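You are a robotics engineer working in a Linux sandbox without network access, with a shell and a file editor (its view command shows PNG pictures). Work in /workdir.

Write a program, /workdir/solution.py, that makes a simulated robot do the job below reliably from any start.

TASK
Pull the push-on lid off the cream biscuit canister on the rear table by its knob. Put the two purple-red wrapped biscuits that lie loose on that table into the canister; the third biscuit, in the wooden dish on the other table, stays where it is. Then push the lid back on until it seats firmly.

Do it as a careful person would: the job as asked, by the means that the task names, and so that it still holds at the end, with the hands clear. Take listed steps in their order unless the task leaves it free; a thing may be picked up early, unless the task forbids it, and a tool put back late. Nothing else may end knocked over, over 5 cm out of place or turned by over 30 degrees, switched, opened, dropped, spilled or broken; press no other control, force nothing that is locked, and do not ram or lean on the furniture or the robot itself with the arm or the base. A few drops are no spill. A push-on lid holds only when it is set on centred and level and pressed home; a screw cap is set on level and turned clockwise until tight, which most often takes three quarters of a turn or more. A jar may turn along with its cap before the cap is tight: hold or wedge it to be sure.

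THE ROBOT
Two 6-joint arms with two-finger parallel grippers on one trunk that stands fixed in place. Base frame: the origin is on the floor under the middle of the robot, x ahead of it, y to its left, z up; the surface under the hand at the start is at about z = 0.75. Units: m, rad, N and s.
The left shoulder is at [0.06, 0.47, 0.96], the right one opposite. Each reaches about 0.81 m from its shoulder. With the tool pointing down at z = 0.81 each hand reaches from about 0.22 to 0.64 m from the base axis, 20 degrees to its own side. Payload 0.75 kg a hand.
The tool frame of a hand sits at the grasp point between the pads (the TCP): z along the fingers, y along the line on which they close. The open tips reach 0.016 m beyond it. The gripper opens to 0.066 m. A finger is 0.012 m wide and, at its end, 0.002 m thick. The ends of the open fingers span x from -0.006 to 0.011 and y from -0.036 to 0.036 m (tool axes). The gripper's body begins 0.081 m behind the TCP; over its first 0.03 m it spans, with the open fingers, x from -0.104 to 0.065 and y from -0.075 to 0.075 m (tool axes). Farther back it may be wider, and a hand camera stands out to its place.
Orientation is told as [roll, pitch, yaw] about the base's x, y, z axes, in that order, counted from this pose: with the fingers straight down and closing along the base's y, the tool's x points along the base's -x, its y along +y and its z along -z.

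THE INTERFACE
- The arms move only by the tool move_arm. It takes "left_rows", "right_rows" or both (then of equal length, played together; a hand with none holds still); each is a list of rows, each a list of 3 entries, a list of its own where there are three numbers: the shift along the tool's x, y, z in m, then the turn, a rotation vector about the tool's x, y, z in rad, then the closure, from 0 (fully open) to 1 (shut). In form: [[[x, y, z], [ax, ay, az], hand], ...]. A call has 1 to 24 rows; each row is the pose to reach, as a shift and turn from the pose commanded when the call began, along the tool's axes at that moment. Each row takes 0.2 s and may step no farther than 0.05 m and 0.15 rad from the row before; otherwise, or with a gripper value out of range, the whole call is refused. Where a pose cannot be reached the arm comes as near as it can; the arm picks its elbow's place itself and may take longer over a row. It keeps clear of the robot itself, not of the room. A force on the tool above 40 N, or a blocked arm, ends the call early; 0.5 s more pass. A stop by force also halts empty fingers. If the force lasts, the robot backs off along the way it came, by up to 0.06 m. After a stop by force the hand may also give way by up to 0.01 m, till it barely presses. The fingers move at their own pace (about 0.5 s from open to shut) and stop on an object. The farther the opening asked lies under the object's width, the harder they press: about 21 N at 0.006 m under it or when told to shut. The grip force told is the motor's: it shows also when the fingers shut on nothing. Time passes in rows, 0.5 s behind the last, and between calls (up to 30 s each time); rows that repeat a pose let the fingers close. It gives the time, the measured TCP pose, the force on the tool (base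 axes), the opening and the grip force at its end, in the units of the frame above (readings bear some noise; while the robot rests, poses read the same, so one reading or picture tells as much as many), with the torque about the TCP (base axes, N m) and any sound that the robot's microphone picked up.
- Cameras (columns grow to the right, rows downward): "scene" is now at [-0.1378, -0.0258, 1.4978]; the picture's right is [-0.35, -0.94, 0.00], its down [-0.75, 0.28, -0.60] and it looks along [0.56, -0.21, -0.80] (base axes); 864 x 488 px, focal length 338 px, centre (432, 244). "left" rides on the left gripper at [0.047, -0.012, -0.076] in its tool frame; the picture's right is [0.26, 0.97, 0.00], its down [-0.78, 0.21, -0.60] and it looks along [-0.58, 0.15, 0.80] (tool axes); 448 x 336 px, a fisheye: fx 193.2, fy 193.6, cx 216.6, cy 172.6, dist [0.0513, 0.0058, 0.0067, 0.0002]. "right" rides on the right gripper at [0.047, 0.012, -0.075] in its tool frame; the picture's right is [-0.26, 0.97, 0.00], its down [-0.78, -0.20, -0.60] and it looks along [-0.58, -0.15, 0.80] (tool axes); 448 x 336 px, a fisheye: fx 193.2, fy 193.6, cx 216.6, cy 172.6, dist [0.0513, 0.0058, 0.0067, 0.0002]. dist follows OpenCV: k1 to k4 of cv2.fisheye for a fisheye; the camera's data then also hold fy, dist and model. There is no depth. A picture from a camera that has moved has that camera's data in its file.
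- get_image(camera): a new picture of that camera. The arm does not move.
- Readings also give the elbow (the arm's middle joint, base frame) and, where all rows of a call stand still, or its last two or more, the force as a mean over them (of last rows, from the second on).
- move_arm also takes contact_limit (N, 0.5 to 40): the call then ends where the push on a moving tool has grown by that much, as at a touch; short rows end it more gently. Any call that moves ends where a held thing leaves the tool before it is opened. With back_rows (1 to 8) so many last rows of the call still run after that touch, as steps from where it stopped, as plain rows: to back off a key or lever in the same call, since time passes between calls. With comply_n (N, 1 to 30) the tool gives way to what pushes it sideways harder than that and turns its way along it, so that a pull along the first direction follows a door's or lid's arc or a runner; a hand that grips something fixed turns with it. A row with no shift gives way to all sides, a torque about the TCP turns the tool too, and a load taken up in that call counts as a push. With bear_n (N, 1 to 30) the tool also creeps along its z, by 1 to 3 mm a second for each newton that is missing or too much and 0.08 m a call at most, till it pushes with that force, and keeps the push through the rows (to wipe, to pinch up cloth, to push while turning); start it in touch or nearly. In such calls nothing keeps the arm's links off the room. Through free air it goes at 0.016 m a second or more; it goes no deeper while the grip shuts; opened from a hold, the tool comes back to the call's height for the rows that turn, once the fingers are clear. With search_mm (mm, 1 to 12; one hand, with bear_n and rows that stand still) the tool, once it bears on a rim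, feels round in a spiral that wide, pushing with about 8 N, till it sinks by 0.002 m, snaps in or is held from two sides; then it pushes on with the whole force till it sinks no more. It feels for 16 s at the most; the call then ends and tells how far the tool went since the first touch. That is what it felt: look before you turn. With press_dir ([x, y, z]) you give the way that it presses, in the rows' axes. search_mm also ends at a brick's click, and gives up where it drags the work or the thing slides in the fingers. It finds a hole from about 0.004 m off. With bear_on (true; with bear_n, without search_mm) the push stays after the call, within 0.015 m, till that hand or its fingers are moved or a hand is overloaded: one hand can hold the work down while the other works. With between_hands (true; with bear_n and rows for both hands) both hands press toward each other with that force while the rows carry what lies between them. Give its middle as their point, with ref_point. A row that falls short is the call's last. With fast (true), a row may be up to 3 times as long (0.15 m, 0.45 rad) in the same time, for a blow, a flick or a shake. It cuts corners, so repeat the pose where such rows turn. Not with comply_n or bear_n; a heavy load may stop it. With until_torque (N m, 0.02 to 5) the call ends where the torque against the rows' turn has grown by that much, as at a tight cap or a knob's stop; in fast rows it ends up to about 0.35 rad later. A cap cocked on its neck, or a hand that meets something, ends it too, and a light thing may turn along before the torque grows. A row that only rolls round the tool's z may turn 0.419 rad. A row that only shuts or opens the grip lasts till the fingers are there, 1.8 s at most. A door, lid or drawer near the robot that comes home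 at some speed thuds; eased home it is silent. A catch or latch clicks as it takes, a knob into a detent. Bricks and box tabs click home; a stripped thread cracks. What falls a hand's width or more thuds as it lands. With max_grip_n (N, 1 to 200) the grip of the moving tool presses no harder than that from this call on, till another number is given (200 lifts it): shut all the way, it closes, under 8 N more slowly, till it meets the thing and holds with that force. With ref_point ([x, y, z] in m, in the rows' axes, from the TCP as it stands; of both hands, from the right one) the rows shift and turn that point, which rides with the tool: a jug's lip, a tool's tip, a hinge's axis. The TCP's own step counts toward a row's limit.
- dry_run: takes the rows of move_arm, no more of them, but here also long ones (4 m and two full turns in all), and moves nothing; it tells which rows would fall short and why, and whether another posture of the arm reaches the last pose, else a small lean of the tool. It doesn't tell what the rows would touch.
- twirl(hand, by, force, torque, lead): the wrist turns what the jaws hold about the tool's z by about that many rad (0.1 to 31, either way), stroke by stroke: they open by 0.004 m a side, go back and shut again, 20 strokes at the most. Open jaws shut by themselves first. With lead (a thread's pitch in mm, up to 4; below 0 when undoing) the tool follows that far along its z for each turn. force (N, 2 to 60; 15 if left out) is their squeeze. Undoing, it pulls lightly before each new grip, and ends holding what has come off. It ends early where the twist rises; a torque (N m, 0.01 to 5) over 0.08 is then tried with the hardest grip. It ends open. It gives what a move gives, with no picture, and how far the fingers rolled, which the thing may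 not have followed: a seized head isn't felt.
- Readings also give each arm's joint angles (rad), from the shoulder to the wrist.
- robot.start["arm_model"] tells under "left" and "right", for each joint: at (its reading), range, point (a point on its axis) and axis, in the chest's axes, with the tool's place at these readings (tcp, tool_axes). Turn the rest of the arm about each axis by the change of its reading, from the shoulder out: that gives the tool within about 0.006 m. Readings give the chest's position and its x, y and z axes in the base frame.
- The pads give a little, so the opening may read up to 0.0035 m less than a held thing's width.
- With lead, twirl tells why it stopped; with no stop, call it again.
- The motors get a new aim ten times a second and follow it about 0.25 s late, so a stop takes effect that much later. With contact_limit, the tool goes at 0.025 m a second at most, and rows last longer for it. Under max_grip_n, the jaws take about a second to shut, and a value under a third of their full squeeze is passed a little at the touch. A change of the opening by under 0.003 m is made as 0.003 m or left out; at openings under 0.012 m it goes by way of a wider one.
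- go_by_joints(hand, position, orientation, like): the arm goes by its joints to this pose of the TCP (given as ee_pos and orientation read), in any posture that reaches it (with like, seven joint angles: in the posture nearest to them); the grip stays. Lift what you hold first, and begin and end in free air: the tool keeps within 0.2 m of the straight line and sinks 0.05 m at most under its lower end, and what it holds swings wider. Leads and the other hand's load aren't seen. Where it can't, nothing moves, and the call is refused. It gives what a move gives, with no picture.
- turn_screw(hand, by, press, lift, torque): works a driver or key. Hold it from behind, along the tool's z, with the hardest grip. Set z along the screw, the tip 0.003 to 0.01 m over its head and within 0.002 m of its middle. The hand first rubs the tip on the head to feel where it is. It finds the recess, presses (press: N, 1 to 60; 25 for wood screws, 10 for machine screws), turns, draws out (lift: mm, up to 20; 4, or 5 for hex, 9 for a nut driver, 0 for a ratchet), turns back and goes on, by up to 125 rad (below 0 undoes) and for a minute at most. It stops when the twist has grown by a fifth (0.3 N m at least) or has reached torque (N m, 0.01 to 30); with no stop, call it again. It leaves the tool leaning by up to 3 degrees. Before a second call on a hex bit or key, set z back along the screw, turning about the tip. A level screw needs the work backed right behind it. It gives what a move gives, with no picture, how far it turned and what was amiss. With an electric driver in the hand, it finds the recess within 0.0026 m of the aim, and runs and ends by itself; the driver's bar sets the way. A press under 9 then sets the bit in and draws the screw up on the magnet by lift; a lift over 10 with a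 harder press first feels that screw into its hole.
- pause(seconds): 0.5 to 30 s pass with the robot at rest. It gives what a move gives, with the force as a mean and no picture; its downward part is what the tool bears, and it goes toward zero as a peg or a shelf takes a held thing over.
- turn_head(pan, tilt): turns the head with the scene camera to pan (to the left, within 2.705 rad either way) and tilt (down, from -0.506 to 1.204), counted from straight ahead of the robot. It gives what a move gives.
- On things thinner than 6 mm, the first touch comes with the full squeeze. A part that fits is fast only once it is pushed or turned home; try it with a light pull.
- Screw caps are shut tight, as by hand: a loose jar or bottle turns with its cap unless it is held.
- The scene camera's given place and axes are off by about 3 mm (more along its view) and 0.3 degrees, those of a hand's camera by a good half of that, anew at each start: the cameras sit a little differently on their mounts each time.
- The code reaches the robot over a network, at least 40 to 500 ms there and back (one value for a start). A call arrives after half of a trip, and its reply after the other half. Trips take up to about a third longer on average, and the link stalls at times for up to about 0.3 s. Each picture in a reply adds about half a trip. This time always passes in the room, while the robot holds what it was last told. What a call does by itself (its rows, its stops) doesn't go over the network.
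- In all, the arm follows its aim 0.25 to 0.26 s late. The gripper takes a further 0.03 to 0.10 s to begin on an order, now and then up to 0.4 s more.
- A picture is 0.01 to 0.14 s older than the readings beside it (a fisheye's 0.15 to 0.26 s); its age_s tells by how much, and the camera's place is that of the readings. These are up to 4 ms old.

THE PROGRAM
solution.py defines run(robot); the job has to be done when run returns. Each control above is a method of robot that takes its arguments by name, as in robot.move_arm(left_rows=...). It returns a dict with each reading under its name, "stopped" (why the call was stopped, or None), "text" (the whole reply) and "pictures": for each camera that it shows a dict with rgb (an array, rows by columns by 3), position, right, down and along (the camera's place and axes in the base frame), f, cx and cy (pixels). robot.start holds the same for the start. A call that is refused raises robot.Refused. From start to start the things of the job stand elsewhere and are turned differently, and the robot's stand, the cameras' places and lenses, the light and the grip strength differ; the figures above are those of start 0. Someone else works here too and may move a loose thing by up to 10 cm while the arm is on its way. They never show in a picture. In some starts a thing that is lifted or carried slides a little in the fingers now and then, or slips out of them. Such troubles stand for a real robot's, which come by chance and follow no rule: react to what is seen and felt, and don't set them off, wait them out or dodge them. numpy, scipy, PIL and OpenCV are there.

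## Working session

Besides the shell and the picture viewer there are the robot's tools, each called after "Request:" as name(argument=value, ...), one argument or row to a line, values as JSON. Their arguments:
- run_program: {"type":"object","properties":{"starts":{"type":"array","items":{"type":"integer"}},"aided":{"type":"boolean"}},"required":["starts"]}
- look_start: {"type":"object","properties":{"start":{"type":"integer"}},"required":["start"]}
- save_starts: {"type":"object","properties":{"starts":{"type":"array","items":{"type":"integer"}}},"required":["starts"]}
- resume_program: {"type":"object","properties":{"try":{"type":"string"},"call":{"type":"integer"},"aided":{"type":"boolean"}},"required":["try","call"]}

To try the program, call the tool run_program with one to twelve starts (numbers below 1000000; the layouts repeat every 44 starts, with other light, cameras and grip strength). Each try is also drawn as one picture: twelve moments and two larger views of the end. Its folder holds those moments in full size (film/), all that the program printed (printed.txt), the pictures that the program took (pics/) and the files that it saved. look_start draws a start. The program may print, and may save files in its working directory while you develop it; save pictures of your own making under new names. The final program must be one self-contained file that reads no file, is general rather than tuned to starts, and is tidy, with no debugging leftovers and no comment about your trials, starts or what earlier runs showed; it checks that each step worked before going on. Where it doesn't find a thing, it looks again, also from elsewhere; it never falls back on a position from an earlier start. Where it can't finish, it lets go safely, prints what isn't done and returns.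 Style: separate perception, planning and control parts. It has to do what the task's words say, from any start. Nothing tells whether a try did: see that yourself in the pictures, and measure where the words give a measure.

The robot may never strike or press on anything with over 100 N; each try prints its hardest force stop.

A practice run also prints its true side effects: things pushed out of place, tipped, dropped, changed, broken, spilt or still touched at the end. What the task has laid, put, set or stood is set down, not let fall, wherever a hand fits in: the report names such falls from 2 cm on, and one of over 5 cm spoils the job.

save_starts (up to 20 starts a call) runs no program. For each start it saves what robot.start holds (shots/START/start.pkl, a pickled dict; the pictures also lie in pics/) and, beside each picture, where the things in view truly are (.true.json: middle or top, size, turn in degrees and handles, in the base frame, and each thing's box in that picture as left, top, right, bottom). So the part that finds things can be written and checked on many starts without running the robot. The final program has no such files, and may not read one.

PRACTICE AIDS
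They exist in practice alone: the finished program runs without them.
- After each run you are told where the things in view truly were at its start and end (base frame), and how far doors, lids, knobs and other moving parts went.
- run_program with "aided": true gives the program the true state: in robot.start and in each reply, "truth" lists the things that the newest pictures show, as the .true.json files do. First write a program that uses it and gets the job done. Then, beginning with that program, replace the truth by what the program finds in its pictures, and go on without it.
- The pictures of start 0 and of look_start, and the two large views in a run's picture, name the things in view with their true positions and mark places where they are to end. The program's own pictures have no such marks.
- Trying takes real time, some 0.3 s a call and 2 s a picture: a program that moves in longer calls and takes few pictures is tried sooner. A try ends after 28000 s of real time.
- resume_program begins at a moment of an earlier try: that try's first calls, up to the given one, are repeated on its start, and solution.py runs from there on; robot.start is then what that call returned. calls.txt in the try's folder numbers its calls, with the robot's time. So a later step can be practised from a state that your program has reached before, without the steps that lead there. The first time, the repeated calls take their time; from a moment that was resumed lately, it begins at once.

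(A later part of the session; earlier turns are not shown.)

```bash
cd /workdir/dev; cat p3_ctrl.py p4_job.py
```

```text
# ======================================================================================
# Control
# ======================================================================================

class Setback(Exception):
    """A step did not work out."""


class Link:
    """The robot and its newest readings."""

    def __init__(self, robot):
        self.robot = robot
        self.readings = robot.start
        self.sounds = ""

    def call(self, name, **arguments):
        try:
            reply = getattr(self.robot, name)(**arguments)
        except self.robot.Refused as refusal:
            raise Setback(f"{name} was refused ({refusal})") from refusal
        if "left_ee_pos" in reply:
            self.readings = reply
        self.sounds += str(reply.get("heard") or "")
        return reply

    def look(self, camera):
        return View(self.call("get_image", camera=camera)["pictures"][camera])


class Arm:
    """Moves one arm so that its readings, not merely its commands, arrive at a pose.

    A soft joint rests short of its aim by a sag and by its friction, which both grow with the
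    weight that it bears. They are added to the aim, and so is the error that was left nearby.
    """

    SAG = np.array([0, -0.045, -0.0185, 0, -0.014, 0])                   # for each m of lever
    LOAD_FRICTION = np.array([0, 0.0215, 0.006, 0, 0.005, 0])
    FRICTION = np.array([0.0024, 0.007, 0.005, 0.0025, 0.003, 0.0025])
    STIFFNESS = np.array([600, 300, 600, 100, 100, 100])                 # N m for each rad
    ROWS = 24

    def __init__(self, link, side):
        self.link, self.side = link, side
        self.mirror = np.array([1, 1, 1, 1, 1, 1] if side == "right" else [-1, 1, 1, -1, 1, -1])
        self.command = self.pose
        self.command_known = False
        self.closure = float(np.clip(1 - self.opening / FULL_OPENING, 0, 1))
        self.held = None         # the kind of thing in the fingers
        self.hold = None         # the tool in that thing's frame
        self.goal = None         # the pose that the hand is on its way to, or is working at
        self.trim = np.zeros(6)

    def _reading(self, name):
        return self.link.readings[f"{self.side}_{name}"]

    @property
    def pose(self):
        return Pose(self._reading("ee_pos"),
                    Rotation.from_euler("xyz", self._reading("orientation")).as_matrix() @ STRAIGHT_DOWN)

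    @property
    def joints(self):
        return solve_joints(self.side, self.pose)

    @property
    def opening(self):
        return self._reading("gripper_width")

    @property
    def load(self):
        """The held thing's points in the tool frame."""
        return self.hold.inverse().apply(self.held.shape) if self.held else NO_LOAD

    def _aim(self, joints, way=0.0):
        """The joint angles to ask for, so that joints that turn this way (-1 to 1) arrive here."""
        elbow, wrist, tool = arm_chain(self.side, joints)
        upper, fore, hand = np.diff([SHOULDERS[self.side], elbow, wrist, tool.p], axis=0) @ heading(joints[0])
        levers = np.array([0, 1.35 * upper + fore + 0.4 * hand, fore + 0.4 * hand, 0, hand, 0])
        return joints + self.trim + self.SAG * levers + way * (self.FRICTION + self.LOAD_FRICTION * np.abs(levers))

    def _aims(self, path):
        """The commanded poses that bring the joints along a path."""
        last = self.joints
        way = (solve_joints(self.side, self.command) - self._aim(last)) / (self._aim(last, 1) - self._aim(last))
        aims = []
        for joints in path:
            way = np.clip(np.clip(way, -1, 1) + (joints - last) / 0.002, -1, 1)
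            self.trim *= np.exp(-np.abs(joints - last).max() / 0.4)
            aims.append(tool_pose(self.side, self._aim(joints, way)))
            last = joints
        return aims

    def _send(self, aims, repeats, **options):
        """Run through these commanded poses; returns why the robot stopped early, if it did."""
        poses = []
        for start, end in zip([self.command] + aims, aims):
            step = max(np.linalg.norm(end.p - start.p) / 0.048,
                       np.linalg.norm(turn_vector(start.R.T @ end.R)) / 0.145)
            poses += [start.towards(end, k / (int(step) + 1)) for k in range(1, int(step) + 2)]
        poses += [poses[-1]] * repeats
        for first in range(0, len(poses), self.ROWS):
            batch = poses[first:first + self.ROWS]
            steps = [self.command.inverse() @ pose for pose in batch]
            rows = [[step.p.tolist(), turn_vector(step.R).tolist(), self.closure] for step in steps]
            stopped = self.link.call("move_arm", **{f"{self.side}_rows": rows}, **options)["stopped"]
            if stopped:
                self.command, self.command_known = self.pose, False
                return stopped
            self.command = batch[-1]
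        return None

    def _follow(self, path, free):
        stopped = self._send(self._aims(path), repeats=2)
        if stopped and free:
            raise Setback(f"the {self.side} arm was stopped ({stopped})")
        if free:
            self.trim = np.clip(self.trim + 0.7 * (path[-1] - self.joints), -0.025, 0.025)
        return stopped

    def _anchor(self):
        """In free air: give an absolute command, since all other moves count from the last one."""
        if not self.command_known or self._reading("joint angles")[5] < 0:
            joints = self.joints
            self.command = tool_pose(self.side, self._aim(joints))
            self.link.call("go_by_joints", hand=self.side, position=self.command.p.tolist(),
                           orientation=Rotation.from_matrix(self.command.R @ STRAIGHT_DOWN).as_euler("xyz").tolist(),
                           like=np.insert(joints * self.mirror, 2, 0.0).tolist())
            self.command_known = True

    def move(self, *targets, speed=0.12, free=True):
        """Go along straight lines through these poses. Unless `free`, the hand may touch things."""
        path = []
        for start, end in zip((self.pose,) + targets, targets):
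            turning = np.linalg.norm(turn_vector(start.R.T @ end.R))
            count = int(max(np.linalg.norm(end.p - start.p) / (0.2 * speed), turning / speed)) + 1
            path += [solve_joints(self.side, start.towards(end, k / count)) for k in range(1, count + 1)]
        if path[-1][2] < STRETCHED:
            raise Setback(f"a pose is out of the {self.side} arm's reach")
        return self._follow(path, free)

    def settle(self, target, tolerance=0.0015, speed=0.12):
        """Go straight to a pose in free air and work off what error is left."""
        for _ in range(4):
            self.move(target, speed=speed)
            if np.linalg.norm(self.pose.p - target.p) < tolerance:
                break

    def relax(self):
        """Stop pushing on whatever the hand touches."""
        self._send([tool_pose(self.side, self._aim(self.joints))], repeats=1)

    def lower(self, start, depth, step=0.003):
        """Go down from a pose in small steps until something holds the hand up; tells whether it did."""
        drag = None
        for sunk in np.linspace(0, depth, int(np.ceil(depth / step)) + 1)[1:]:
            stopped = self.move(start.raised(-sunk), speed=0.04, free=False)
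            force = self._reading("wrist_force")[2]
            drag = drag or np.clip(force, 6, 12)
            if stopped or force > drag + 5 or self.pose.p[2] > start.p[2] - sunk + step + 0.004:
                self.relax()
                return True
        return False

    def push(self, force):
        """Push down on what the hand touches, with about this force and none to the side."""
        torques = joint_torques(self.side, self.joints, -force * UP)
        aim = tool_pose(self.side, self._aim(self.joints, np.clip(torques, -1, 1)) + torques / self.STIFFNESS)
        return self._send([self.command.towards(aim, share) for share in (0.25, 0.5, 0.75, 1.0)], repeats=2)

    def rise(self):
        """Go up until the hand and its load are clear of everything on the table."""
        height = TRAVEL_Z - lowest(self.pose, self.load)
        if height > 0.02:
            self.move(lifted(self.side, self.pose, min(height, 0.09)), aloft(self.side, self.pose, self.load))

    def _travel(self, joints):
        self.rise()
        self._anchor()
        if np.abs(joints - self.joints).max() > 0.03:
            self._follow(travel_path(self.side, self.joints, joints, self.load), free=True)

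    def go_over(self, tool):
        self.goal = tool
        self._travel(solve_joints(self.side, aloft(self.side, tool, self.load)))

    def park(self):
        self.goal = None
        self._travel(PARKED)

    def set_opening(self, opening, force=200):
        self.closure = float(np.clip(1 - opening / FULL_OPENING, 0, 1))
        self._send([self.command], repeats=2, max_grip_n=force)

    def grip(self, kind, hold):
        self.set_opening(0.0, kind.squeeze)
        self.held, self.hold = kind, hold
        self.check_grip()

    def has_grip(self):
        return self.held is not None and -0.006 < self.opening - self.held.width < 0.012

    def check_grip(self):
        if not self.has_grip():
            raise Setback(f"the {self.side} hand does not hold what it should")

    def release(self, opening):
        self.held = self.hold = None
        self.set_opening(opening)

    def look(self, with_load=False):
        view = self.link.look(self.side)
        view.hide_fingers(self.pose, self.opening)
        if self.held and not with_load:
            view.hide(self.pose.apply(self.load), 6)
        return view

    def hide_in(self, view):
        """Mark the arm, the hand and the load as hidden in the head camera's view."""
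        elbow, wrist, tool = arm_chain(self.side, self.joints)
        for ends in ((SHOULDERS[self.side], elbow), (elbow, wrist)):
            view.hide(np.vstack([end + box_points([-0.05] * 3, [0.05] * 3) for end in ends]))
        for part in filter(len, (HAND_BODY, finger_points(FULL_OPENING), self.load)):
            view.hide(tool.apply(part), 6)


# ======================================================================================
# The job
# ======================================================================================

BISCUIT_COUNT = 2
MOST_STEPS = 30
MOST_SETBACKS = 12
HEAD_POSES = ((0.0, 0.95), (0.25, 0.85), (-0.25, 1.05))
# Dip, distance outside the wall and depth under the rim of the lid's near edge, as it is put on.
OVER_THE_RIM = (0.17, 0.007, -0.008)
HOOKING = ((0.17, 0.007, 0.008), (0.17, -0.004, 0.009), (0.0, -0.004, 0.009), (0.0, 0.0, 0.010))
PRESS_FORCES = (8, 15, 22, 29, 36)
FIRM_PRESS = 15


class Job:
    """Looks at the table, takes the step that is due, and looks again."""

    def __init__(self, robot):
        self.link = Link(robot)
        self.arms = {side: Arm(self.link, side) for side in SIDES}
        self.world = None
        self.found_lid = None            # what only a hand camera has shown
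        self.found_biscuits = []
        self.mishaps = []
        self.stowed = 0
        self.lost_over_mouth = 0

    @property
    def lid_is_fast(self):
        """The lid pops as it comes off and snaps as it seats."""
        return self.link.sounds.rfind("snap") >= self.link.sounds.rfind("pop")

    @property
    def is_filled(self):
        return self.stowed >= BISCUIT_COUNT and not self.world.biscuits

    # ---- looking ----

    def survey(self):
        for arm in self.arms.values():
            arm.park()
        for pan, tilt in HEAD_POSES:
            if np.abs(np.subtract(self.link.readings["head pan, tilt"], (pan, tilt))).max() > 0.02:
                self.link.call("turn_head", pan=pan, tilt=tilt)
                self.link.call("pause", seconds=0.5)
            world = read_scene(self.link.look("scene"), self.found_lid, self.found_biscuits)
            if world:
                self.world = replace(world, mishaps=self.mishaps)
                self.stowed = max(min(self.stowed, BISCUIT_COUNT - len(world.biscuits)), 0)
                return
        raise Setback("the canister is not in sight")

    def look_from_above(self, place):
        side, pose = lookout(place)
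        arm = self.take(side)
        arm.go_over(pose)
        arm.move(pose)
        view = arm.look()
        view.hide(self.world.canister.apply(CAN_SHAPE))
        return view

    def search(self, find, hints=()):
        """Look over the table with the hand cameras, first where the head camera sees badly."""
        places = [*hints, self.world.canister.p + [0.12, 0, 0]]
        places += [np.array([x, y, TABLE_Z]) for y in (0.3, 0.1, -0.1, -0.3) for x in (0.35, 0.6)]
        for place in places:
            glimpse = find(self.look_from_above(place), place)
            if glimpse:
                closer = find(self.look_from_above(glimpse.pose.p), glimpse.pose.p)
                return max(filter(None, (glimpse, closer)), key=lambda sighting: sighting.support * sighting.seen)
        return None

    def search_biscuit(self):
        sighting = self.search(lambda view, place: next(iter(find_biscuits(view, around=place, span=0.2)), None), self.world.hints[:3])
        if sighting:
            self.found_biscuits = [sighting.pose]
        elif self.lost_over_mouth:
            self.stowed, self.lost_over_mouth = self.stowed + 1, self.lost_over_mouth - 1
        else:
            raise Setback("a biscuit is not in sight")

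    def search_lid(self):
        self.found_lid = self.search(lambda view, place: find_lid(view, LID.rest_z, place, 0.15))
        if self.found_lid is None:
            raise Setback("the lid is not in sight")

    def check_canister(self):
        """Make sure with the head camera, as far as the arms let it see, that the canister has stayed."""
        view = self.link.look("scene")
        for arm in self.arms.values():
            arm.hide_in(view)
        known = self.world.canister
        sighting = fit_mouth(view, known, pose_doubt(view))
        if sighting.seen > 0.3 and (sighting.support < 0.5 or flat_distance(sighting.pose.p, known.p) > 0.005):
            raise Setback("the canister has moved")

    def sight(self, arm, thing, grip, find):
        """Find a thing anew with the hand's camera, from higher up if need be, as the arm's readings have it."""
        sighting = find(arm.look(), thing.p[2], thing.p)
        if sighting is None:
            arm.move(lifted(arm.side, arm.pose, 0.03))
            sighting = find(arm.look(), thing.p[2], thing.p)
        if sighting is None or flat_distance(sighting.pose.p, thing.p) > 0.032:
            raise Setback("a thing is not where it was seen")
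        return as_met(sighting.pose, arm.pose, grip)

    def home_in(self, arm, thing, grip, heights, find):
        """Come down over a thing, sighting it from each of these heights over the grip."""
        arm.go_over(thing @ grip)
        for height in heights:
            arm.settle(lifted(arm.side, thing @ grip, height), tolerance=0.004)
            thing = self.sight(arm, thing, grip, find)
        return thing

    # ---- handling ----

    def take(self, side):
        """The arm on this side, with the other one out of its way."""
        for other in self.arms.values():
            if other.side != side:
                other.park()
        return self.arms[side]

    def put_down(self, arm, tool):
        arm.go_over(tool)
        arm.check_grip()
        arm.move(lifted(arm.side, tool, 0.09), tool.raised(0.021))
        if not arm.lower(tool.raised(0.021), 0.051):
            raise Setback("the table was not felt")
        arm.release(arm.held.opening)
        arm.rise()

    def set_aside(self, arm):
        """After a setback: put down what the hand still holds."""
        rest = plan_rest(self.world, arm.side, arm.held, arm.hold)
        if rest is None:
            raise Setback("no place was found to put a thing down")
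        self.put_down(arm, rest.tool)

    def pick_lid(self, grasp):
        arm = self.take(grasp.side)
        arm.set_opening(LID.opening)
        self.found_lid = None
        lid = self.home_in(arm, self.world.lid, grasp.tool, (0.07, 0.025), functools.partial(find_lid, least=0.55))
        target = lid @ grasp.tool
        arm.settle(target.raised(0.004), speed=0.04)
        arm.move(target, speed=0.02, free=False)
        arm.grip(LID, lid.inverse() @ arm.pose)
        start = arm.pose
        arm.move(start.raised(0.02), speed=0.015, free=False)
        if self.lid_is_fast:
            arm.lower(start.raised(0.02), 0.03)
            arm.release(LID.opening)
            raise Setback("the lid did not come off")
        arm.move(start.raised(0.04), speed=0.04, free=False)
        arm.check_grip()
        return arm

    def open_canister(self):
        move = plan_opening(self.world)
        if move is None:
            raise Setback("no way was found to take the lid off")
        self.put_down(self.pick_lid(move.fetch), move.leave.tool)

    def pick_biscuit(self, biscuit, grasp):
        arm = self.take(grasp.side)
        arm.set_opening(BISCUIT.opening)
        arm.go_over(biscuit @ grasp.tool)
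        self.check_canister()
        self.found_biscuits = []
        find = functools.partial(find_biscuit, yaw=biscuit.yaw)
        target = self.home_in(arm, biscuit, grasp.tool, (0.10, 0.035), find) @ grasp.tool
        arm.settle(target.raised(0.018), speed=0.05)
        arm.move(target, speed=0.025, free=False)
        if arm.pose.p[2] > target.p[2] + 0.002:
            arm.relax()
        arm.grip(BISCUIT, grasp.tool)
        arm.move(arm.pose.raised(0.03), speed=0.05, free=False)
        arm.check_grip()
        return arm

    def insert(self, arm, grip):
        """Hang the held biscuit into the canister and let it go."""
        lookout = self.world.canister @ mouth_lookout(grip)
        arm.go_over(lookout)
        arm.move(lookout)
        mouth = self.sight(arm, self.world.canister, grip, find_mouth)
        above = (mouth @ grip).raised(HANGING_HEIGHT)
        arm.settle(above, tolerance=0.004)
        blocked = arm.lower(above, HANGING_HEIGHT - 0.035, step=0.012)
        arm.check_grip()
        sighting = fit_mouth_arc(arm.look(), mouth)
        if sighting.support < 0.4 or lowest(arm.pose, arm.load) > mouth.p[2] - 0.03:
            raise Setback("the biscuit does not hang in the canister")
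        if not blocked:
            arm.lower((sighting.pose @ grip).raised(0.035), 0.035, step=0.009)
        arm.release(RELEASE_OPENING)
        self.stowed += 1
        self.link.call("pause", seconds=0.5)
        arm.move(arm.pose.raised(0.05), speed=0.05, free=False)

    def move_biscuit(self):
        move = BiscuitPlanner(self.world).best_move()
        if move is None:
            raise Setback("no way was found to take a biscuit")
        arm = self.pick_biscuit(move.biscuit, move.fetch)
        if move.insertion:
            self.insert(arm, move.insertion.tool)
        else:
            self.put_down(arm, move.place @ move.fetch.tool)

    def close_canister(self):
        """The lid will hide the mouth, so the empty hand finds it first, in the same posture."""
        move = plan_closing(self.world)
        if move is None:
            raise Setback("no way was found to put the lid on")
        arm, grip = self.take(move.leave.side), move.leave.tool
        arm.set_opening(FULL_OPENING)
        mouth = self.home_in(arm, self.world.canister, grip, (0.07, 0.012), find_mouth)
        self.pick_lid(move.fetch)
        self.hook_lid(arm, mouth, grip)
        self.press_lid(arm)

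    def measure_hold(self, arm, azimuth):
        """See how the lid sits in the fingers; short of the canister, its edge shows against the table."""
        arm.check_grip()
        sighting = fit_held_lid(arm.look(with_load=True), arm.pose @ arm.hold.inverse())
        if sighting.support < 0.3:
            raise Setback("the lid does not sit in the fingers as it should")
        arm.hold = facing(sighting.pose.inverse() @ arm.pose, azimuth)

    def hook_lid(self, arm, mouth, grip):
        """Hook the lid's near edge over the rim, draw it against the wall, and lay the lid level."""
        azimuth = azimuth_of(grip)
        over = mouth @ dipped_lid(azimuth, *OVER_THE_RIM)
        arm.go_over((over @ grip).shifted(-0.12 * heading(azimuth)))
        self.check_canister()
        self.measure_hold(arm, azimuth)
        arm.move((over @ arm.hold).raised(0.015))
        arm.settle(over @ arm.hold, speed=0.03)
        stages = [mouth @ dipped_lid(azimuth, *stage) @ arm.hold for stage in HOOKING]
        arm.move(*stages, speed=0.02, free=False)
        arm.check_grip()
        touched = arm.lower(stages[-1], 0.018)
        height = arm.pose.p[2] - (mouth @ arm.hold).p[2]
        if not (self.lid_is_fast or (touched and -0.006 < height < 0.008)):
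            raise Setback("the lid did not slip over the rim")

    def press_lid(self, arm):
        """With the knob loose between the fingers, their tips press the lid home."""
        arm.release(LID.width + 0.006)
        for force in PRESS_FORCES:
            was_fast = self.lid_is_fast
            if arm.push(force) or (was_fast and force >= FIRM_PRESS):
                break
        arm.relax()
        arm.set_opening(LID.opening)
        arm.move(arm.pose.raised(0.04), speed=0.05, free=False)
        if not self.lid_is_fast:
            raise Setback("the lid did not snap home")

    # ---- deciding ----

    def note_losses(self):
        """Open a hand that has lost what it held."""
        for arm in self.arms.values():
            if arm.held and not arm.has_grip():
                if arm.held is BISCUIT and flat_distance(arm.pose.p, self.world.canister.p) < 0.1:
                    self.lost_over_mouth += 1
                arm.release(RELEASE_OPENING)

    def step(self):
        """Take the step that is due; tells whether the job is done."""
        self.note_losses()
        self.survey()
        holder = next((arm for arm in self.arms.values() if arm.held), None)
        if holder:
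            self.set_aside(holder)
        elif not self.world.is_open:
            if self.is_filled and self.lid_is_fast:
                return True
            self.open_canister()
        elif self.world.biscuits:
            self.move_biscuit()
        elif not self.is_filled:
            self.search_biscuit()
        elif self.world.lid is None:
            self.search_lid()
        else:
            self.close_canister()
        return False

    def note_mishap(self):
        self.mishaps += [(arm.side, arm.goal) for arm in self.arms.values() if arm.goal]

    def wind_up(self):
        """Leave the hands empty and clear, as far as that can be done."""
        for _ in range(3):
            try:
                self.note_losses()
                for arm in self.arms.values():
                    if arm.held:
                        self.set_aside(arm)
                    arm.park()
                return
            except Setback:
                self.note_mishap()

    def shortfall(self):
        """What is not done, in words."""
        left_out = max(BISCUIT_COUNT - self.stowed, 0)
        biscuits = f"{left_out} of the biscuits did not get into the canister, and " if left_out else ""
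        return biscuits + "the lid has not been pushed home over both biscuits"


def run(robot):
    job = Job(robot)
    setbacks = 0
    for _ in range(MOST_STEPS):
        try:
            if job.step():
                print("Done: both biscuits are in the canister, and the lid has snapped home.")
                return
        except Setback as setback:
            print(f"Setback: {setback}.")
            job.note_mishap()
            setbacks += 1
            if setbacks >= MOST_SETBACKS:
                break
    job.wind_up()
    print(f"Not done: {job.shortfall()}.")
```

Request:
run_program(
  starts=[53,54,55,56,57,58,59,60,61,62,63,64],
  aided=true,
)

```text
start 53: the program ran to its end; ended at 317 s after 172 calls; force stops 0; side effects: none; picture: runs/024_start53/film.png
truly, at the start (base frame, m): biscuit canister middle [0.541, -0.133, 0.817], turned -164.0 degrees; wrapped biscuit middle [0.407, -0.156, 0.758], turned 98.0 degrees; wrapped biscuit middle [0.521, 0.066, 0.758], turned 53.0 degrees; lid middle [0.541, -0.133, 0.893], turned -164.0 degrees; coffee cup middle [0.598, -0.291, 0.783], turned -55.0 degrees; saucer middle [0.591, -0.281, 0.76], turned 90.0 degrees
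truly, at the end (base frame, m): biscuit canister middle [0.54, -0.136, 0.817], turned -167.0 degrees; wrapped biscuit middle [0.54, -0.136, 0.77], turned -115.0 degrees; wrapped biscuit middle [0.54, -0.136, 0.786], turned -115.0 degrees; plastic wrapping film middle [0.458, 0.48, 0.754], its own corners [[0.62, 0.426, 0.758], [0.542, 0.629, 0.754], [0.304, 0.524, 0.762], [0.375, 0.371, 0.782]], 90% lying open; glasses case lid middle [0.583, -0.436, 0.779], turned to -0.0 degrees (shut 0.0, open 95.0); glasses case middle [0.583, -0.436, 0.759], turned 114.0 degrees
truly, parts that move: glasses case lid turns from 0 (shut) to 95 (open) degrees: -0 at the start, -0 to -0 on the way, -0 at the end
Setback: the right hand does not hold what it should.
Done: both biscuits are in the canister, and the lid has snapped home.
END unseen bis[0.54, -0.136, 0.817]t0 wra[0.54, -0.136, 0.77]t12 wra[0.54, -0.136, 0.786]t12 [[0.54, -0.136, 0.77], [0.54, -0.136, 0.786]]

start 54: the program ran to its end; ended at 283 s after 146 calls; force stops 0; side effects: none; picture: runs/024_start54/film.png
truly, at the start (base frame, m): biscuit canister middle [0.457, 0.255, 0.817], turned -69.0 degrees; wrapped biscuit middle [0.374, 0.027, 0.758], turned -73.0 degrees; wrapped biscuit middle [0.4, 0.379, 0.758], turned 30.0 degrees; lid middle [0.457, 0.255, 0.893], turned -69.0 degrees; plastic wrapping film middle [0.458, 0.53, 0.754], its own corners [[0.62, 0.476, 0.758], [0.542, 0.68, 0.753], [0.302, 0.575, 0.76], [0.376, 0.416, 0.781]], 91% lying open; glasses case lid middle [0.583, -0.169, 0.779], turned to -0.0 degrees (shut 0.0, open 95.0); silk tulip middle [0.745, -0.413, 0.762], turned -88.0 degrees
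truly, at the end (base frame, m): biscuit canister middle [0.457, 0.255, 0.817], turned -68.0 degrees; lid middle [0.457, 0.255, 0.893], turned 0.0 degrees; plastic wrapping film middle [0.458, 0.53, 0.754], its own corners [[0.62, 0.476, 0.758], [0.542, 0.68, 0.751], [0.301, 0.575, 0.758], [0.376, 0.415, 0.78]], 92% lying open; glass pebble middle [0.319, 0.389, 0.753], turned 90.0 degrees; glass pebble middle [0.289, 0.399, 0.753], turned 130.0 degrees
truly, parts that move: glasses case lid turns from 0 (shut) to 95 (open) degrees: -0 at the start, -0 to -0 on the way, -0 at the end
Done: both biscuits are in the canister, and the lid has snapped home.
END lid[0. 0. 0.] t0 can[0.457, 0.255, 0.817] t0 [[0.457, 0.256, 0.786]]

start 55: the program ran to its end; ended at 288 s after 150 calls; force stops 0; side effects: none; picture: runs/024_start55/film.png
truly, at the start (base frame, m): biscuit canister middle [0.474, 0.036, 0.817], turned -109.0 degrees; wrapped biscuit middle [0.425, -0.201, 0.758], turned -66.0 degrees; wrapped biscuit middle [0.495, 0.201, 0.758], turned 107.0 degrees; lid middle [0.474, 0.036, 0.893], turned -109.0 degrees; coffee cup middle [0.613, -0.133, 0.783], turned -55.0 degrees
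truly, at the end (base frame, m): biscuit canister middle [0.474, 0.035, 0.817], turned -110.0 degrees; wrapped biscuit middle [0.474, 0.035, 0.788], turned 30.0 degrees; wrapped biscuit middle [0.474, 0.035, 0.769], turned -7.0 degrees; plastic wrapping film middle [0.508, 0.48, 0.754], its own corners [[0.67, 0.426, 0.758], [0.592, 0.629, 0.754], [0.354, 0.524, 0.762], [0.425, 0.371, 0.782]], 90% lying open
truly, parts that move: glasses case lid turns from 0 (shut) to 95 (open) degrees: -0 at the start, -0 to -0 on the way, -0 at the end
Done: both biscuits are in the canister, and the lid has snapped home.
END unseen bis[0.474, 0.035, 0.817]t0 wra[0.474, 0.035, 0.788]t14 wra[0.474, 0.035, 0.769]t12 [[0.474, 0.035, 0.788], [0.474, 0.035, 0.769]]

start 56: the program ran to its end; ended at 355 s after 217 calls; force stops 0; side effects: none; picture: runs/024_start56/film.png
truly, at the start (base frame, m): biscuit canister middle [0.621, -0.115, 0.817], turned -179.0 degrees; wrapped biscuit middle [0.454, -0.284, 0.758], turned -11.0 degrees; wrapped biscuit middle [0.593, 0.098, 0.758], turned 139.0 degrees; lid middle [0.621, -0.115, 0.893], turned -179.0 degrees; coffee cup middle [0.698, -0.271, 0.783], turned -55.0 degrees; glasses case lid middle [0.683, -0.416, 0.779], turned to -0.0 degrees (shut 0.0, open 95.0); saucer middle [0.691, -0.261, 0.76], turned 90.0 degrees; glasses case middle [0.683, -0.416, 0.759], turned 114.0 degrees
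truly, at the end (base frame, m): biscuit canister middle [0.621, -0.115, 0.817], turned -179.0 degrees; wrapped biscuit middle [0.621, -0.115, 0.787], turned -3.0 degrees; plastic wrapping film middle [0.558, 0.48, 0.754], its own corners [[0.72, 0.426, 0.758], [0.642, 0.629, 0.754], [0.404, 0.524, 0.762], [0.475, 0.371, 0.782]], 90% lying open
truly, parts that move: glasses case lid turns from 0 (shut) to 95 (open) degrees: -0 at the start, -0 to -0 on the way, -0 at the end
Setback: the right hand does not hold what it should.
Setback: the right hand does not hold what it should.
Done: both biscuits are in the canister, and the lid has snapped home.
END unseen bis[0.621, -0.115, 0.817]t0 wra[0.621, -0.115, 0.787]t166 [[0.621, -0.115, 0.787]]

start 57: the program ran to its end; ended at 242 s after 150 calls; force stops 0; side effects: none; picture: runs/024_start57/film.png
truly, at the start (base frame, m): biscuit canister middle [0.413, 0.005, 0.817], turned -120.0 degrees; wrapped biscuit middle [0.291, -0.175, 0.758], turned 100.0 degrees; wrapped biscuit middle [0.375, 0.164, 0.758], turned 98.0 degrees; lid middle [0.413, 0.005, 0.893], turned -120.0 degrees; coffee cup middle [0.491, -0.183, 0.783], turned -55.0 degrees; saucer middle [0.484, -0.173, 0.76], turned 90.0 degrees; glasses case lid middle [0.475, -0.328, 0.779], turned to -0.0 degrees (shut 0.0, open 95.0)
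truly, at the end (base frame, m): biscuit canister middle [0.414, 0.006, 0.817], turned -119.0 degrees; glasses case lid middle [0.475, -0.328, 0.779], turned to -0.0 degrees (shut 0.0, open 95.0); plastic wrapping film middle [0.508, 0.43, 0.754], its own corners [[0.67, 0.376, 0.758], [0.592, 0.579, 0.754], [0.354, 0.474, 0.762], [0.425, 0.321, 0.782]], 90% lying open; glasses case middle [0.475, -0.328, 0.759], turned 114.0 degrees
truly, parts that move: glasses case lid turns from 0 (shut) to 95 (open) degrees: -0 at the start, -0 to -0 on the way, -0 at the end
Done: both biscuits are in the canister, and the lid has snapped home.
END unseen bis[0.414, 0.006, 0.817]t0 wra[0.414, 0.006, 0.769]t12 wra[0.414, 0.006, 0.789]t15 [[0.414, 0.006, 0.769], [0.414, 0.006, 0.789]]

start 58: the program ran to its end; ended at 243 s after 143 calls; force stops 0; side effects: none; picture: runs/024_start58/film.png
truly, at the start (base frame, m): biscuit canister middle [0.551, -0.176, 0.817], turned 172.0 degrees; wrapped biscuit middle [0.465, -0.298, 0.758], turned 92.0 degrees; wrapped biscuit middle [0.435, -0.017, 0.758], turned 179.0 degrees; lid middle [0.551, -0.176, 0.893], turned 172.0 degrees
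truly, at the end (base frame, m): biscuit canister middle [0.549, -0.172, 0.817], turned 179.0 degrees; wrapped biscuit middle [0.549, -0.172, 0.769], turned -104.0 degrees; wrapped biscuit middle [0.549, -0.172, 0.787], turned 64.0 degrees; lid middle [0.549, -0.172, 0.893], turned 175.0 degrees; plastic wrapping film middle [0.558, 0.43, 0.754], its own corners [[0.72, 0.376, 0.758], [0.642, 0.579, 0.754], [0.404, 0.474, 0.762], [0.475, 0.321, 0.782]], 90% lying open
truly, parts that move: glasses case lid turns from 0 (shut) to 95 (open) degrees: -0 at the start, -0 to -0 on the way, -0 at the end
Done: both biscuits are in the canister, and the lid has snapped home.
END lid[0. 0. 0.] t0 can[0.549, -0.172, 0.817] t0 [[0.549, -0.172, 0.769], [0.549, -0.172, 0.787]]

start 59: the program ran to its end; ended at 284 s after 152 calls; force stops 0; side effects: none; picture: runs/024_start59/film.png
truly, at the start (base frame, m): biscuit canister middle [0.47, 0.006, 0.817], turned 57.0 degrees; wrapped biscuit middle [0.41, -0.15, 0.758], turned 96.0 degrees; wrapped biscuit middle [0.35, 0.147, 0.758], turned -163.0 degrees; lid middle [0.47, 0.006, 0.893], turned 57.0 degrees
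truly, at the end (base frame, m): biscuit canister middle [0.469, 0.007, 0.817], turned 57.0 degrees; plastic wrapping film middle [0.508, 0.48, 0.754], its own corners [[0.669, 0.426, 0.758], [0.592, 0.63, 0.754], [0.354, 0.524, 0.762], [0.425, 0.371, 0.782]], 90% lying open
truly, parts that move: glasses case lid turns from 0 (shut) to 95 (open) degrees: -0 at the start, -0 to -0 on the way, -0 at the end
Done: both biscuits are in the canister, and the lid has snapped home.
END unseen bis[0.469, 0.007, 0.817]t0 wra[0.473, 0.022, 0.792]t130 wra[0.469, 0.007, 0.77]t12 [[0.473, 0.022, 0.792], [0.469, 0.007, 0.77]]

start 60: the program ran to its end; ended at 334 s after 172 calls; force stops 0; side effects: none; picture: runs/024_start60/film.png
truly, at the start (base frame, m): biscuit canister middle [0.528, 0.164, 0.817], turned 11.0 degrees; wrapped biscuit middle [0.467, 0.063, 0.758], turned -177.0 degrees; wrapped biscuit middle [0.345, 0.255, 0.758], turned -42.0 degrees; lid middle [0.528, 0.164, 0.893], turned 11.0 degrees; plastic wrapping film middle [0.508, 0.48, 0.754], its own corners [[0.67, 0.426, 0.758], [0.592, 0.629, 0.754], [0.354, 0.524, 0.762], [0.425, 0.371, 0.782]], 90% lying open
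truly, at the end (base frame, m): biscuit canister middle [0.528, 0.164, 0.817], turned 11.0 degrees; plastic wrapping film middle [0.508, 0.48, 0.754], its own corners [[0.67, 0.426, 0.758], [0.592, 0.629, 0.754], [0.354, 0.524, 0.762], [0.425, 0.371, 0.782]], 90% lying open; lid middle [0.528, 0.164, 0.893], turned 12.0 degrees
truly, parts that move: glasses case lid turns from 0 (shut) to 95 (open) degrees: -0 at the start, -0 to -0 on the way, -0 at the end
Done: both biscuits are in the canister, and the lid has snapped home.
END lid[0. 0. 0.] t0 can[0.528, 0.164, 0.817] t0 [[0.528, 0.164, 0.769], [0.528, 0.163, 0.787]]

start 61: the program ran to its end; ended at 368 s after 177 calls; force stops 0; side effects: none; picture: runs/024_start61/film.png
truly, at the start (base frame, m): biscuit canister middle [0.573, 0.008, 0.817], turned 18.0 degrees; wrapped biscuit middle [0.422, -0.157, 0.758], turned -164.0 degrees; wrapped biscuit middle [0.64, 0.189, 0.758], turned -122.0 degrees; lid middle [0.573, 0.008, 0.893], turned 18.0 degrees
truly, at the end (base frame, m): biscuit canister middle [0.572, 0.008, 0.817], turned 18.0 degrees; plastic wrapping film middle [0.558, 0.48, 0.754], its own corners [[0.72, 0.426, 0.758], [0.642, 0.629, 0.754], [0.404, 0.524, 0.762], [0.475, 0.371, 0.782]], 90% lying open
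truly, parts that move: glasses case lid turns from 0 (shut) to 95 (open) degrees: -0 at the start, -0 to -0 on the way, -0 at the end
Setback: no way was found to take a biscuit.
Setback: no way was found to take a biscuit.
Done: both biscuits are in the canister, and the lid has snapped home.
END unseen bis[0.572, 0.008, 0.817]t0 wra[0.572, 0.008, 0.772]t161 wra[0.588, 0.02, 0.793]t130 [[0.572, 0.008, 0.772], [0.588, 0.02, 0.793]]

start 62: the program ran to its end; ended at 354 s after 188 calls; force stops 0; side effects: none; picture: runs/024_start62/film.png
truly, at the start (base frame, m): biscuit canister middle [0.507, -0.122, 0.817], turned -93.0 degrees; wrapped biscuit middle [0.36, -0.186, 0.758], turned 12.0 degrees; wrapped biscuit middle [0.575, -0.008, 0.758], turned 173.0 degrees; lid middle [0.507, -0.122, 0.893], turned -93.0 degrees; coffee cup middle [0.648, -0.289, 0.783], turned -55.0 degrees; saucer middle [0.641, -0.279, 0.76], turned 90.0 degrees; glasses case lid middle [0.633, -0.434, 0.779], turned to -0.0 degrees (shut 0.0, open 95.0); glasses case middle [0.633, -0.434, 0.759], turned 114.0 degrees
truly, at the end (base frame, m): biscuit canister middle [0.507, -0.122, 0.817], turned -94.0 degrees; wrapped biscuit middle [0.507, -0.122, 0.788], turned -103.0 degrees; plastic wrapping film middle [0.508, 0.48, 0.754], its own corners [[0.67, 0.426, 0.758], [0.592, 0.629, 0.754], [0.354, 0.524, 0.762], [0.425, 0.371, 0.782]], 90% lying open; glasses case lid middle [0.633, -0.434, 0.779], turned to -0.0 degrees (shut 0.0, open 95.0)
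truly, parts that move: glasses case lid turns from 0 (shut) to 95 (open) degrees: -0 at the start, -0 to -0 on the way, -0 at the end
Setback: the left arm was stopped (stopped in row 7 (left hand): the held thing left the tool; the commanded pose is now the measured one).
Done: both biscuits are in the canister, and the lid has snapped home.
END unseen bis[0.507, -0.122, 0.817]t0 wra[0.507, -0.122, 0.788]t14 [[0.507, -0.122, 0.788]]

start 63: the program ran to its end; ended at 304 s after 152 calls; force stops 0; side effects: none; picture: runs/024_start63/film.png
truly, at the start (base frame, m): biscuit canister middle [0.551, -0.011, 0.817], turned 142.0 degrees; wrapped biscuit middle [0.48, -0.186, 0.758], turned 120.0 degrees; wrapped biscuit middle [0.475, 0.13, 0.758], turned 8.0 degrees; lid middle [0.551, -0.011, 0.893], turned 142.0 degrees; coffee cup middle [0.609, -0.183, 0.783], turned -55.0 degrees; saucer middle [0.602, -0.173, 0.76], turned 90.0 degrees; glasses case lid middle [0.593, -0.328, 0.779], turned to -0.0 degrees (shut 0.0, open 95.0); glasses case middle [0.593, -0.328, 0.759], turned 114.0 degrees
truly, at the end (base frame, m): biscuit canister middle [0.55, -0.012, 0.817], turned 143.0 degrees; wrapped biscuit middle [0.565, -0.007, 0.791], turned -169.0 degrees; wrapped biscuit middle [0.549, -0.012, 0.77], turned -64.0 degrees; plastic wrapping film middle [0.508, 0.43, 0.754], its own corners [[0.67, 0.376, 0.758], [0.592, 0.579, 0.754], [0.354, 0.474, 0.762], [0.425, 0.321, 0.782]], 90% lying open; glasses case lid middle [0.593, -0.328, 0.779], turned to -0.0 degrees (shut 0.0, open 95.0)
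truly, parts that move: glasses case lid turns from 0 (shut) to 95 (open) degrees: -0 at the start, -0 to -0 on the way, -0 at the end
Done: both biscuits are in the canister, and the lid has snapped home.
END unseen bis[0.55, -0.012, 0.817]t0 wra[0.565, -0.007, 0.791]t129 wra[0.549, -0.012, 0.77]t167 [[0.565, -0.007, 0.791], [0.549, -0.012, 0.77]]

start 64: the program ran to its end; ended at 274 s after 147 calls; force stops 0; side effects: none; picture: runs/024_start64/film.png
truly, at the start (base frame, m): biscuit canister middle [0.485, -0.094, 0.817], turned -116.0 degrees; wrapped biscuit middle [0.414, -0.232, 0.758], turned 150.0 degrees; wrapped biscuit middle [0.474, 0.05, 0.758], turned 10.0 degrees; lid middle [0.485, -0.094, 0.893], turned -116.0 degrees
truly, at the end (base frame, m): biscuit canister middle [0.485, -0.094, 0.817], turned -116.0 degrees; wrapped biscuit middle [0.485, -0.094, 0.77], turned 64.0 degrees; wrapped biscuit middle [0.501, -0.098, 0.791], turned -86.0 degrees; plastic wrapping film middle [0.558, 0.48, 0.754], its own corners [[0.72, 0.426, 0.758], [0.642, 0.629, 0.754], [0.404, 0.524, 0.762], [0.475, 0.371, 0.782]], 90% lying open
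truly, parts that move: glasses case lid turns from 0 (shut) to 95 (open) degrees: -0 at the start, -0 to -0 on the way, -0 at the end
Done: both biscuits are in the canister, and the lid has snapped home.
END unseen bis[0.485, -0.094, 0.817]t0 wra[0.485, -0.094, 0.77]t12 wra[0.501, -0.098, 0.791]t132 [[0.485, -0.094, 0.77], [0.501, -0.098, 0.791]]
```

```bash
cd /workdir/dev; cat notes.sh; cut -c1-230 ../runs/024_start61/notes.txt | head -80
```

```text
#!/bin/bash
# notes.sh RUN [pattern]
for d in /workdir/runs/$1*; do echo "== $d"; grep -E "${2:-.}" $d/notes.txt | sed 's/, /,/g; s/\b0\.\([0-9]\)/.\1/g' | cut -c1-${W:-170}; done
  0 > survey bis[0.573, 0.008, 0.817]t0 lid[0.573, 0.008, 0.893]t0 wra[0.422, -0.157, 0.758]t0 wra[0.64, 0.189, 0.758]t0
  7 find_mouth S None
  7 find_lid S [0.5743 0.0101 0.885 ] tilt[0. 0.] yaw0 sup0.90 seen1.00
  7 find_biscuits S [ 0.4258 -0.1551  0.758 ] tilt[0. 0.] yaw16 sup1.00 seen1.00 | [0.6417 0.1938 0.758 ] tilt[0. 0.] yaw60 sup1.00 seen1.00
  7 > open_canister bis[0.573, 0.008, 0.817]t0 wra[0.422, -0.157, 0.758]t0 wra[0.64, 0.189, 0.758]t0
 11 find_lid H [0.5745 0.0085 0.8795] tilt[ 0.2 -0.6] yaw0 sup0.91 seen0.68
 13 find_lid H [0.5745 0.0077 0.8801] tilt[-0.8 -0. ] yaw-0 sup0.83 seen0.78
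 16 grip 0.0202 bis[0.573, 0.008, 0.817]t0 lid[0.573, 0.008, 0.893]t0 wra[0.422, -0.157, 0.758]t0 wra[0.64, 0.189, 0.758]t0
 17 move_arm stopped: None heard: pop
 18 > put_down bis[0.573, 0.008, 0.817]t0 lid[0.572, 0.008, 0.929]t0 wra[0.422, -0.157, 0.758]t0 wra[0.64, 0.189, 0.758]t0
 31 lower True sunk [-1.1  1.  22.2] bis[0.573, 0.008, 0.817]t0 lid[0.382, 0.143, 0.772]t0 wra[0.422, -0.157, 0.758]t0 wra[0.64, 0.189, 0.758]t0
 33 > survey bis[0.573, 0.008, 0.817]t0 lid[0.38, 0.142, 0.772]t0 wra[0.422, -0.157, 0.758]t0 wra[0.64, 0.189, 0.758]t0
 35 find_mouth S [0.5746 0.0103 0.885 ] tilt[0. 0.] yaw0 sup1.00 seen1.00
 35 find_lid S None
 35 find_lid S [0.3797 0.1431 0.764 ] tilt[0. 0.] yaw0 sup0.99 seen1.00
 35 find_biscuits S [ 0.4259 -0.1551  0.758 ] tilt[0. 0.] yaw17 sup1.00 seen1.00 | [0.6417 0.1938 0.758 ] tilt[0. 0.] yaw61 sup1.00 seen1.00
 35 > pick_biscuit bis[0.573, 0.008, 0.817]t0 wra[0.422, -0.157, 0.758]t0 wra[0.64, 0.189, 0.758]t0
 40 find_biscuits H [ 0.4231 -0.1629  0.7587] tilt[4.1 1.5] yaw15 sup1.00 seen1.00
 42 find_biscuits H [ 0.4254 -0.1628  0.7574] tilt[4.1 1.4] yaw15 sup0.99 seen1.00
 46 grip 0.0334 bis[0.573, 0.008, 0.817]t0 lid[0.38, 0.142, 0.772]t0 wra[0.424, -0.159, 0.758]t0 wra[0.64, 0.189, 0.758]t0
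 47 > insert bis[0.573, 0.008, 0.817]t0 lid[0.38, 0.142, 0.772]t0 wra[0.424, -0.16, 0.789]t0 wra[0.64, 0.189, 0.758]t0
 52 find_mouth H [0.5748 0.0081 0.8889] tilt[ 0.3 -0.2] yaw0 sup1.00 seen0.69
 61 lower False sunk [-0.5  0.7 87.7] bis[0.573, 0.008, 0.817]t0 lid[0.38, 0.142, 0.772]t0 wra[0.584, 0.029, 0.902]t93 wra[0.64, 0.189, 0.758]t0
 62 fit_mouth_arc [0.5749 0.0088 0.8885] tilt[ 0.3 -0.2] yaw0 sup0.78 seen0.23 d[-0.5  1.1 -0.3]
 66 lower False sunk [-1.2 -0.3 33.4] bis[0.573, 0.008, 0.817]t0 lid[0.38, 0.142, 0.772]t0 wra[0.584, 0.031, 0.866]t93 wra[0.64, 0.189, 0.758]t0
 69 > survey bis[0.573, 0.008, 0.817]t0 lid[0.38, 0.142, 0.772]t0 wra[0.573, 0.008, 0.772]t163 wra[0.64, 0.189, 0.758]t0
 72 find_mouth S [0.5747 0.0102 0.885 ] tilt[0. 0.] yaw0 sup1.00 seen1.00
 72 find_lid S None
 72 find_lid S [0.3797 0.1431 0.764 ] tilt[0. 0.] yaw0 sup1.00 seen1.00
 72 find_biscuits S [0.6418 0.1938 0.758 ] tilt[0. 0.] yaw61 sup1.00 seen1.00
 72 SETBACK no way was found to take a biscuit
 72 > survey bis[0.573, 0.008, 0.817]t0 wra[0.573, 0.008, 0.772]t163 wra[0.64, 0.189, 0.758]t0
 73 find_mouth S [0.5747 0.0102 0.885 ] tilt[0. 0.] yaw0 sup1.00 seen1.00
 73 find_lid S None
 73 find_lid S [0.3797 0.1431 0.764 ] tilt[0. 0.] yaw0 sup0.98 seen1.00
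 73 find_biscuits S [0.6418 0.1935 0.758 ] tilt[0. 0.] yaw61 sup1.00 seen1.00
 73 SETBACK no way was found to take a biscuit
 73 > survey bis[0.573, 0.008, 0.817]t0 wra[0.573, 0.008, 0.772]t163 wra[0.64, 0.189, 0.758]t0
 74 find_mouth S [0.5747 0.0102 0.885 ] tilt[0. 0.] yaw0 sup1.00 seen1.00
 74 find_lid S None
 74 find_lid S [0.3797 0.1431 0.764 ] tilt[0. 0.] yaw0 sup0.99 seen1.00
 74 find_biscuits S [0.6416 0.1937 0.758 ] tilt[0. 0.] yaw60 sup0.99 seen1.00
 74 > pick_biscuit bis[0.573, 0.008, 0.817]t0 wra[0.573, 0.008, 0.772]t163 wra[0.64, 0.189, 0.758]t0
 79 find_biscuits H [0.6474 0.1993 0.7617] tilt[0.2 0.4] yaw58 sup0.66 seen0.55
 81 find_biscuits H [0.6404 0.1897 0.7606] tilt[-0.5  0.3] yaw57 sup0.93 seen0.69
 86 grip 0.0348 bis[0.573, 0.008, 0.817]t0 lid[0.38, 0.142, 0.772]t0 wra[0.573, 0.008, 0.772]t163 wra[0.63, 0.19, 0.758]t1
 87 > put_down bis[0.573, 0.008, 0.817]t0 lid[0.38, 0.142, 0.772]t0 wra[0.573, 0.008, 0.772]t163 wra[0.629, 0.191, 0.787]t1
 99 lower True sunk [-4.2  2.5 14.9] bis[0.573, 0.008, 0.817]t0 lid[0.38, 0.142, 0.772]t0 wra[0.573, 0.008, 0.772]t163 wra[0.521, 0.261, 0.758]t1
101 > survey bis[0.573, 0.008, 0.817]t0 lid[0.38, 0.142, 0.772]t0 wra[0.573, 0.008, 0.772]t163 wra[0.521, 0.26, 0.758]t0
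103 find_mouth S [0.5747 0.0102 0.885 ] tilt[0. 0.] yaw0 sup1.00 seen1.00
103 find_lid S None
103 find_lid S [0.3798 0.1431 0.764 ] tilt[0. 0.] yaw0 sup0.99 seen1.00
103 find_biscuits S [0.5244 0.264  0.758 ] tilt[0. 0.] yaw26 sup1.00 seen1.00
103 > pick_biscuit bis[0.573, 0.008, 0.817]t0 wra[0.573, 0.008, 0.772]t163 wra[0.521, 0.26, 0.758]t0
108 find_biscuits H [0.5226 0.2637 0.7624] tilt[3.2 0.1] yaw26 sup1.00 seen1.00
110 find_biscuits H [0.5234 0.2626 0.7613] tilt[2.7 1.5] yaw26 sup0.91 seen1.00
113 grip 0.0334 bis[0.573, 0.008, 0.817]t0 lid[0.38, 0.142, 0.772]t0 wra[0.573, 0.008, 0.772]t163 wra[0.521, 0.26, 0.758]t0
114 > insert bis[0.573, 0.008, 0.817]t0 lid[0.38, 0.142, 0.772]t0 wra[0.573, 0.008, 0.772]t163 wra[0.519, 0.262, 0.784]t1
119 find_mouth H [0.577  0.0123 0.8809] tilt[-0.9 -1. ] yaw-0 sup1.00 seen0.64
128 lower False sunk [-1.   0.7 89.8] bis[0.573, 0.008, 0.817]t0 lid[0.38, 0.142, 0.772]t0 wra[0.573, 0.008, 0.772]t163 wra[0.596, -0.001, 0.885]t78
129 fit_mouth_arc [0.5729 0.0094 0.879 ] tilt[-0.9 -0.9] yaw-0 sup0.78 seen0.23 d[-2.  -0.7 -0.4]
133 lower False sunk [-0.5  1.  33.6] bis[0.573, 0.008, 0.817]t0 lid[0.38, 0.142, 0.772]t0 wra[0.573, 0.008, 0.772]t164 wra[0.593, -0.003, 0.851]t78
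136 > survey bis[0.573, 0.008, 0.817]t0 lid[0.38, 0.142, 0.772]t0 wra[0.573, 0.008, 0.772]t161 wra[0.588, 0.021, 0.793]t130
140 find_mouth S [0.5745 0.01   0.885 ] tilt[0. 0.] yaw0 sup1.00 seen1.00
140 find_lid S None
140 find_lid S [0.3797 0.1431 0.764 ] tilt[0. 0.] yaw0 sup1.00 seen1.00
140 find_biscuits S 
140 > close_canister bis[0.573, 0.008, 0.817]t0 wra[0.573, 0.008, 0.772]t161 wra[0.588, 0.021, 0.793]t130
144 find_mouth H [0.5731 0.0091 0.8802] tilt[ 0.3 -0.6] yaw0 sup1.00 seen0.54
146 find_mouth H [0.5731 0.0081 0.8802] tilt[ 0.6 -1. ] yaw0 sup1.00 seen0.87
151 find_lid H [0.3784 0.1364 0.7615] tilt[0.5 0.7] yaw-0 sup0.93 seen0.69
153 find_lid H [0.3797 0.1362 0.7632] tilt[-0.3  1.8] yaw0 sup0.88 seen0.78
156 grip 0.0202 bis[0.573, 0.008, 0.817]t0 lid[0.38, 0.142, 0.772]t0 wra[0.573, 0.008, 0.772]t161 wra[0.588, 0.021, 0.793]t130
158 > hook_lid bis[0.573, 0.008, 0.817]t0 lid[0.377, 0.143, 0.808]t1 wra[0.573, 0.008, 0.772]t161 wra[0.588, 0.021, 0.793]t130
162 fit_held_lid [0.476  0.0942 0.9692] tilt[-7.2  5.2] yaw26 sup0.81 seen0.65 d[1.3 0.1 2.3] 0.7
169 lower True sunk [-1.1  1.1  0.7] lid[ 1. -1.  2.] t0 can[0.572, 0.008, 0.817] t0
171 move_arm stopped: None heard: snap
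171 push 8 [-0.8, -0.1, 8.2] lid[0. 0. 0.] t0 can[0.573, 0.008, 0.817] t0
172 push 15 [2.4, -2.4, 14.4] lid[0. 0. 0.] t0 can[0.572, 0.008, 0.817] t0
175 > survey bis[0.572, 0.008, 0.817]t0 lid[0.572, 0.008, 0.893]t0 wra[0.572, 0.008, 0.772]t161 wra[0.588, 0.02, 0.793]t130
```

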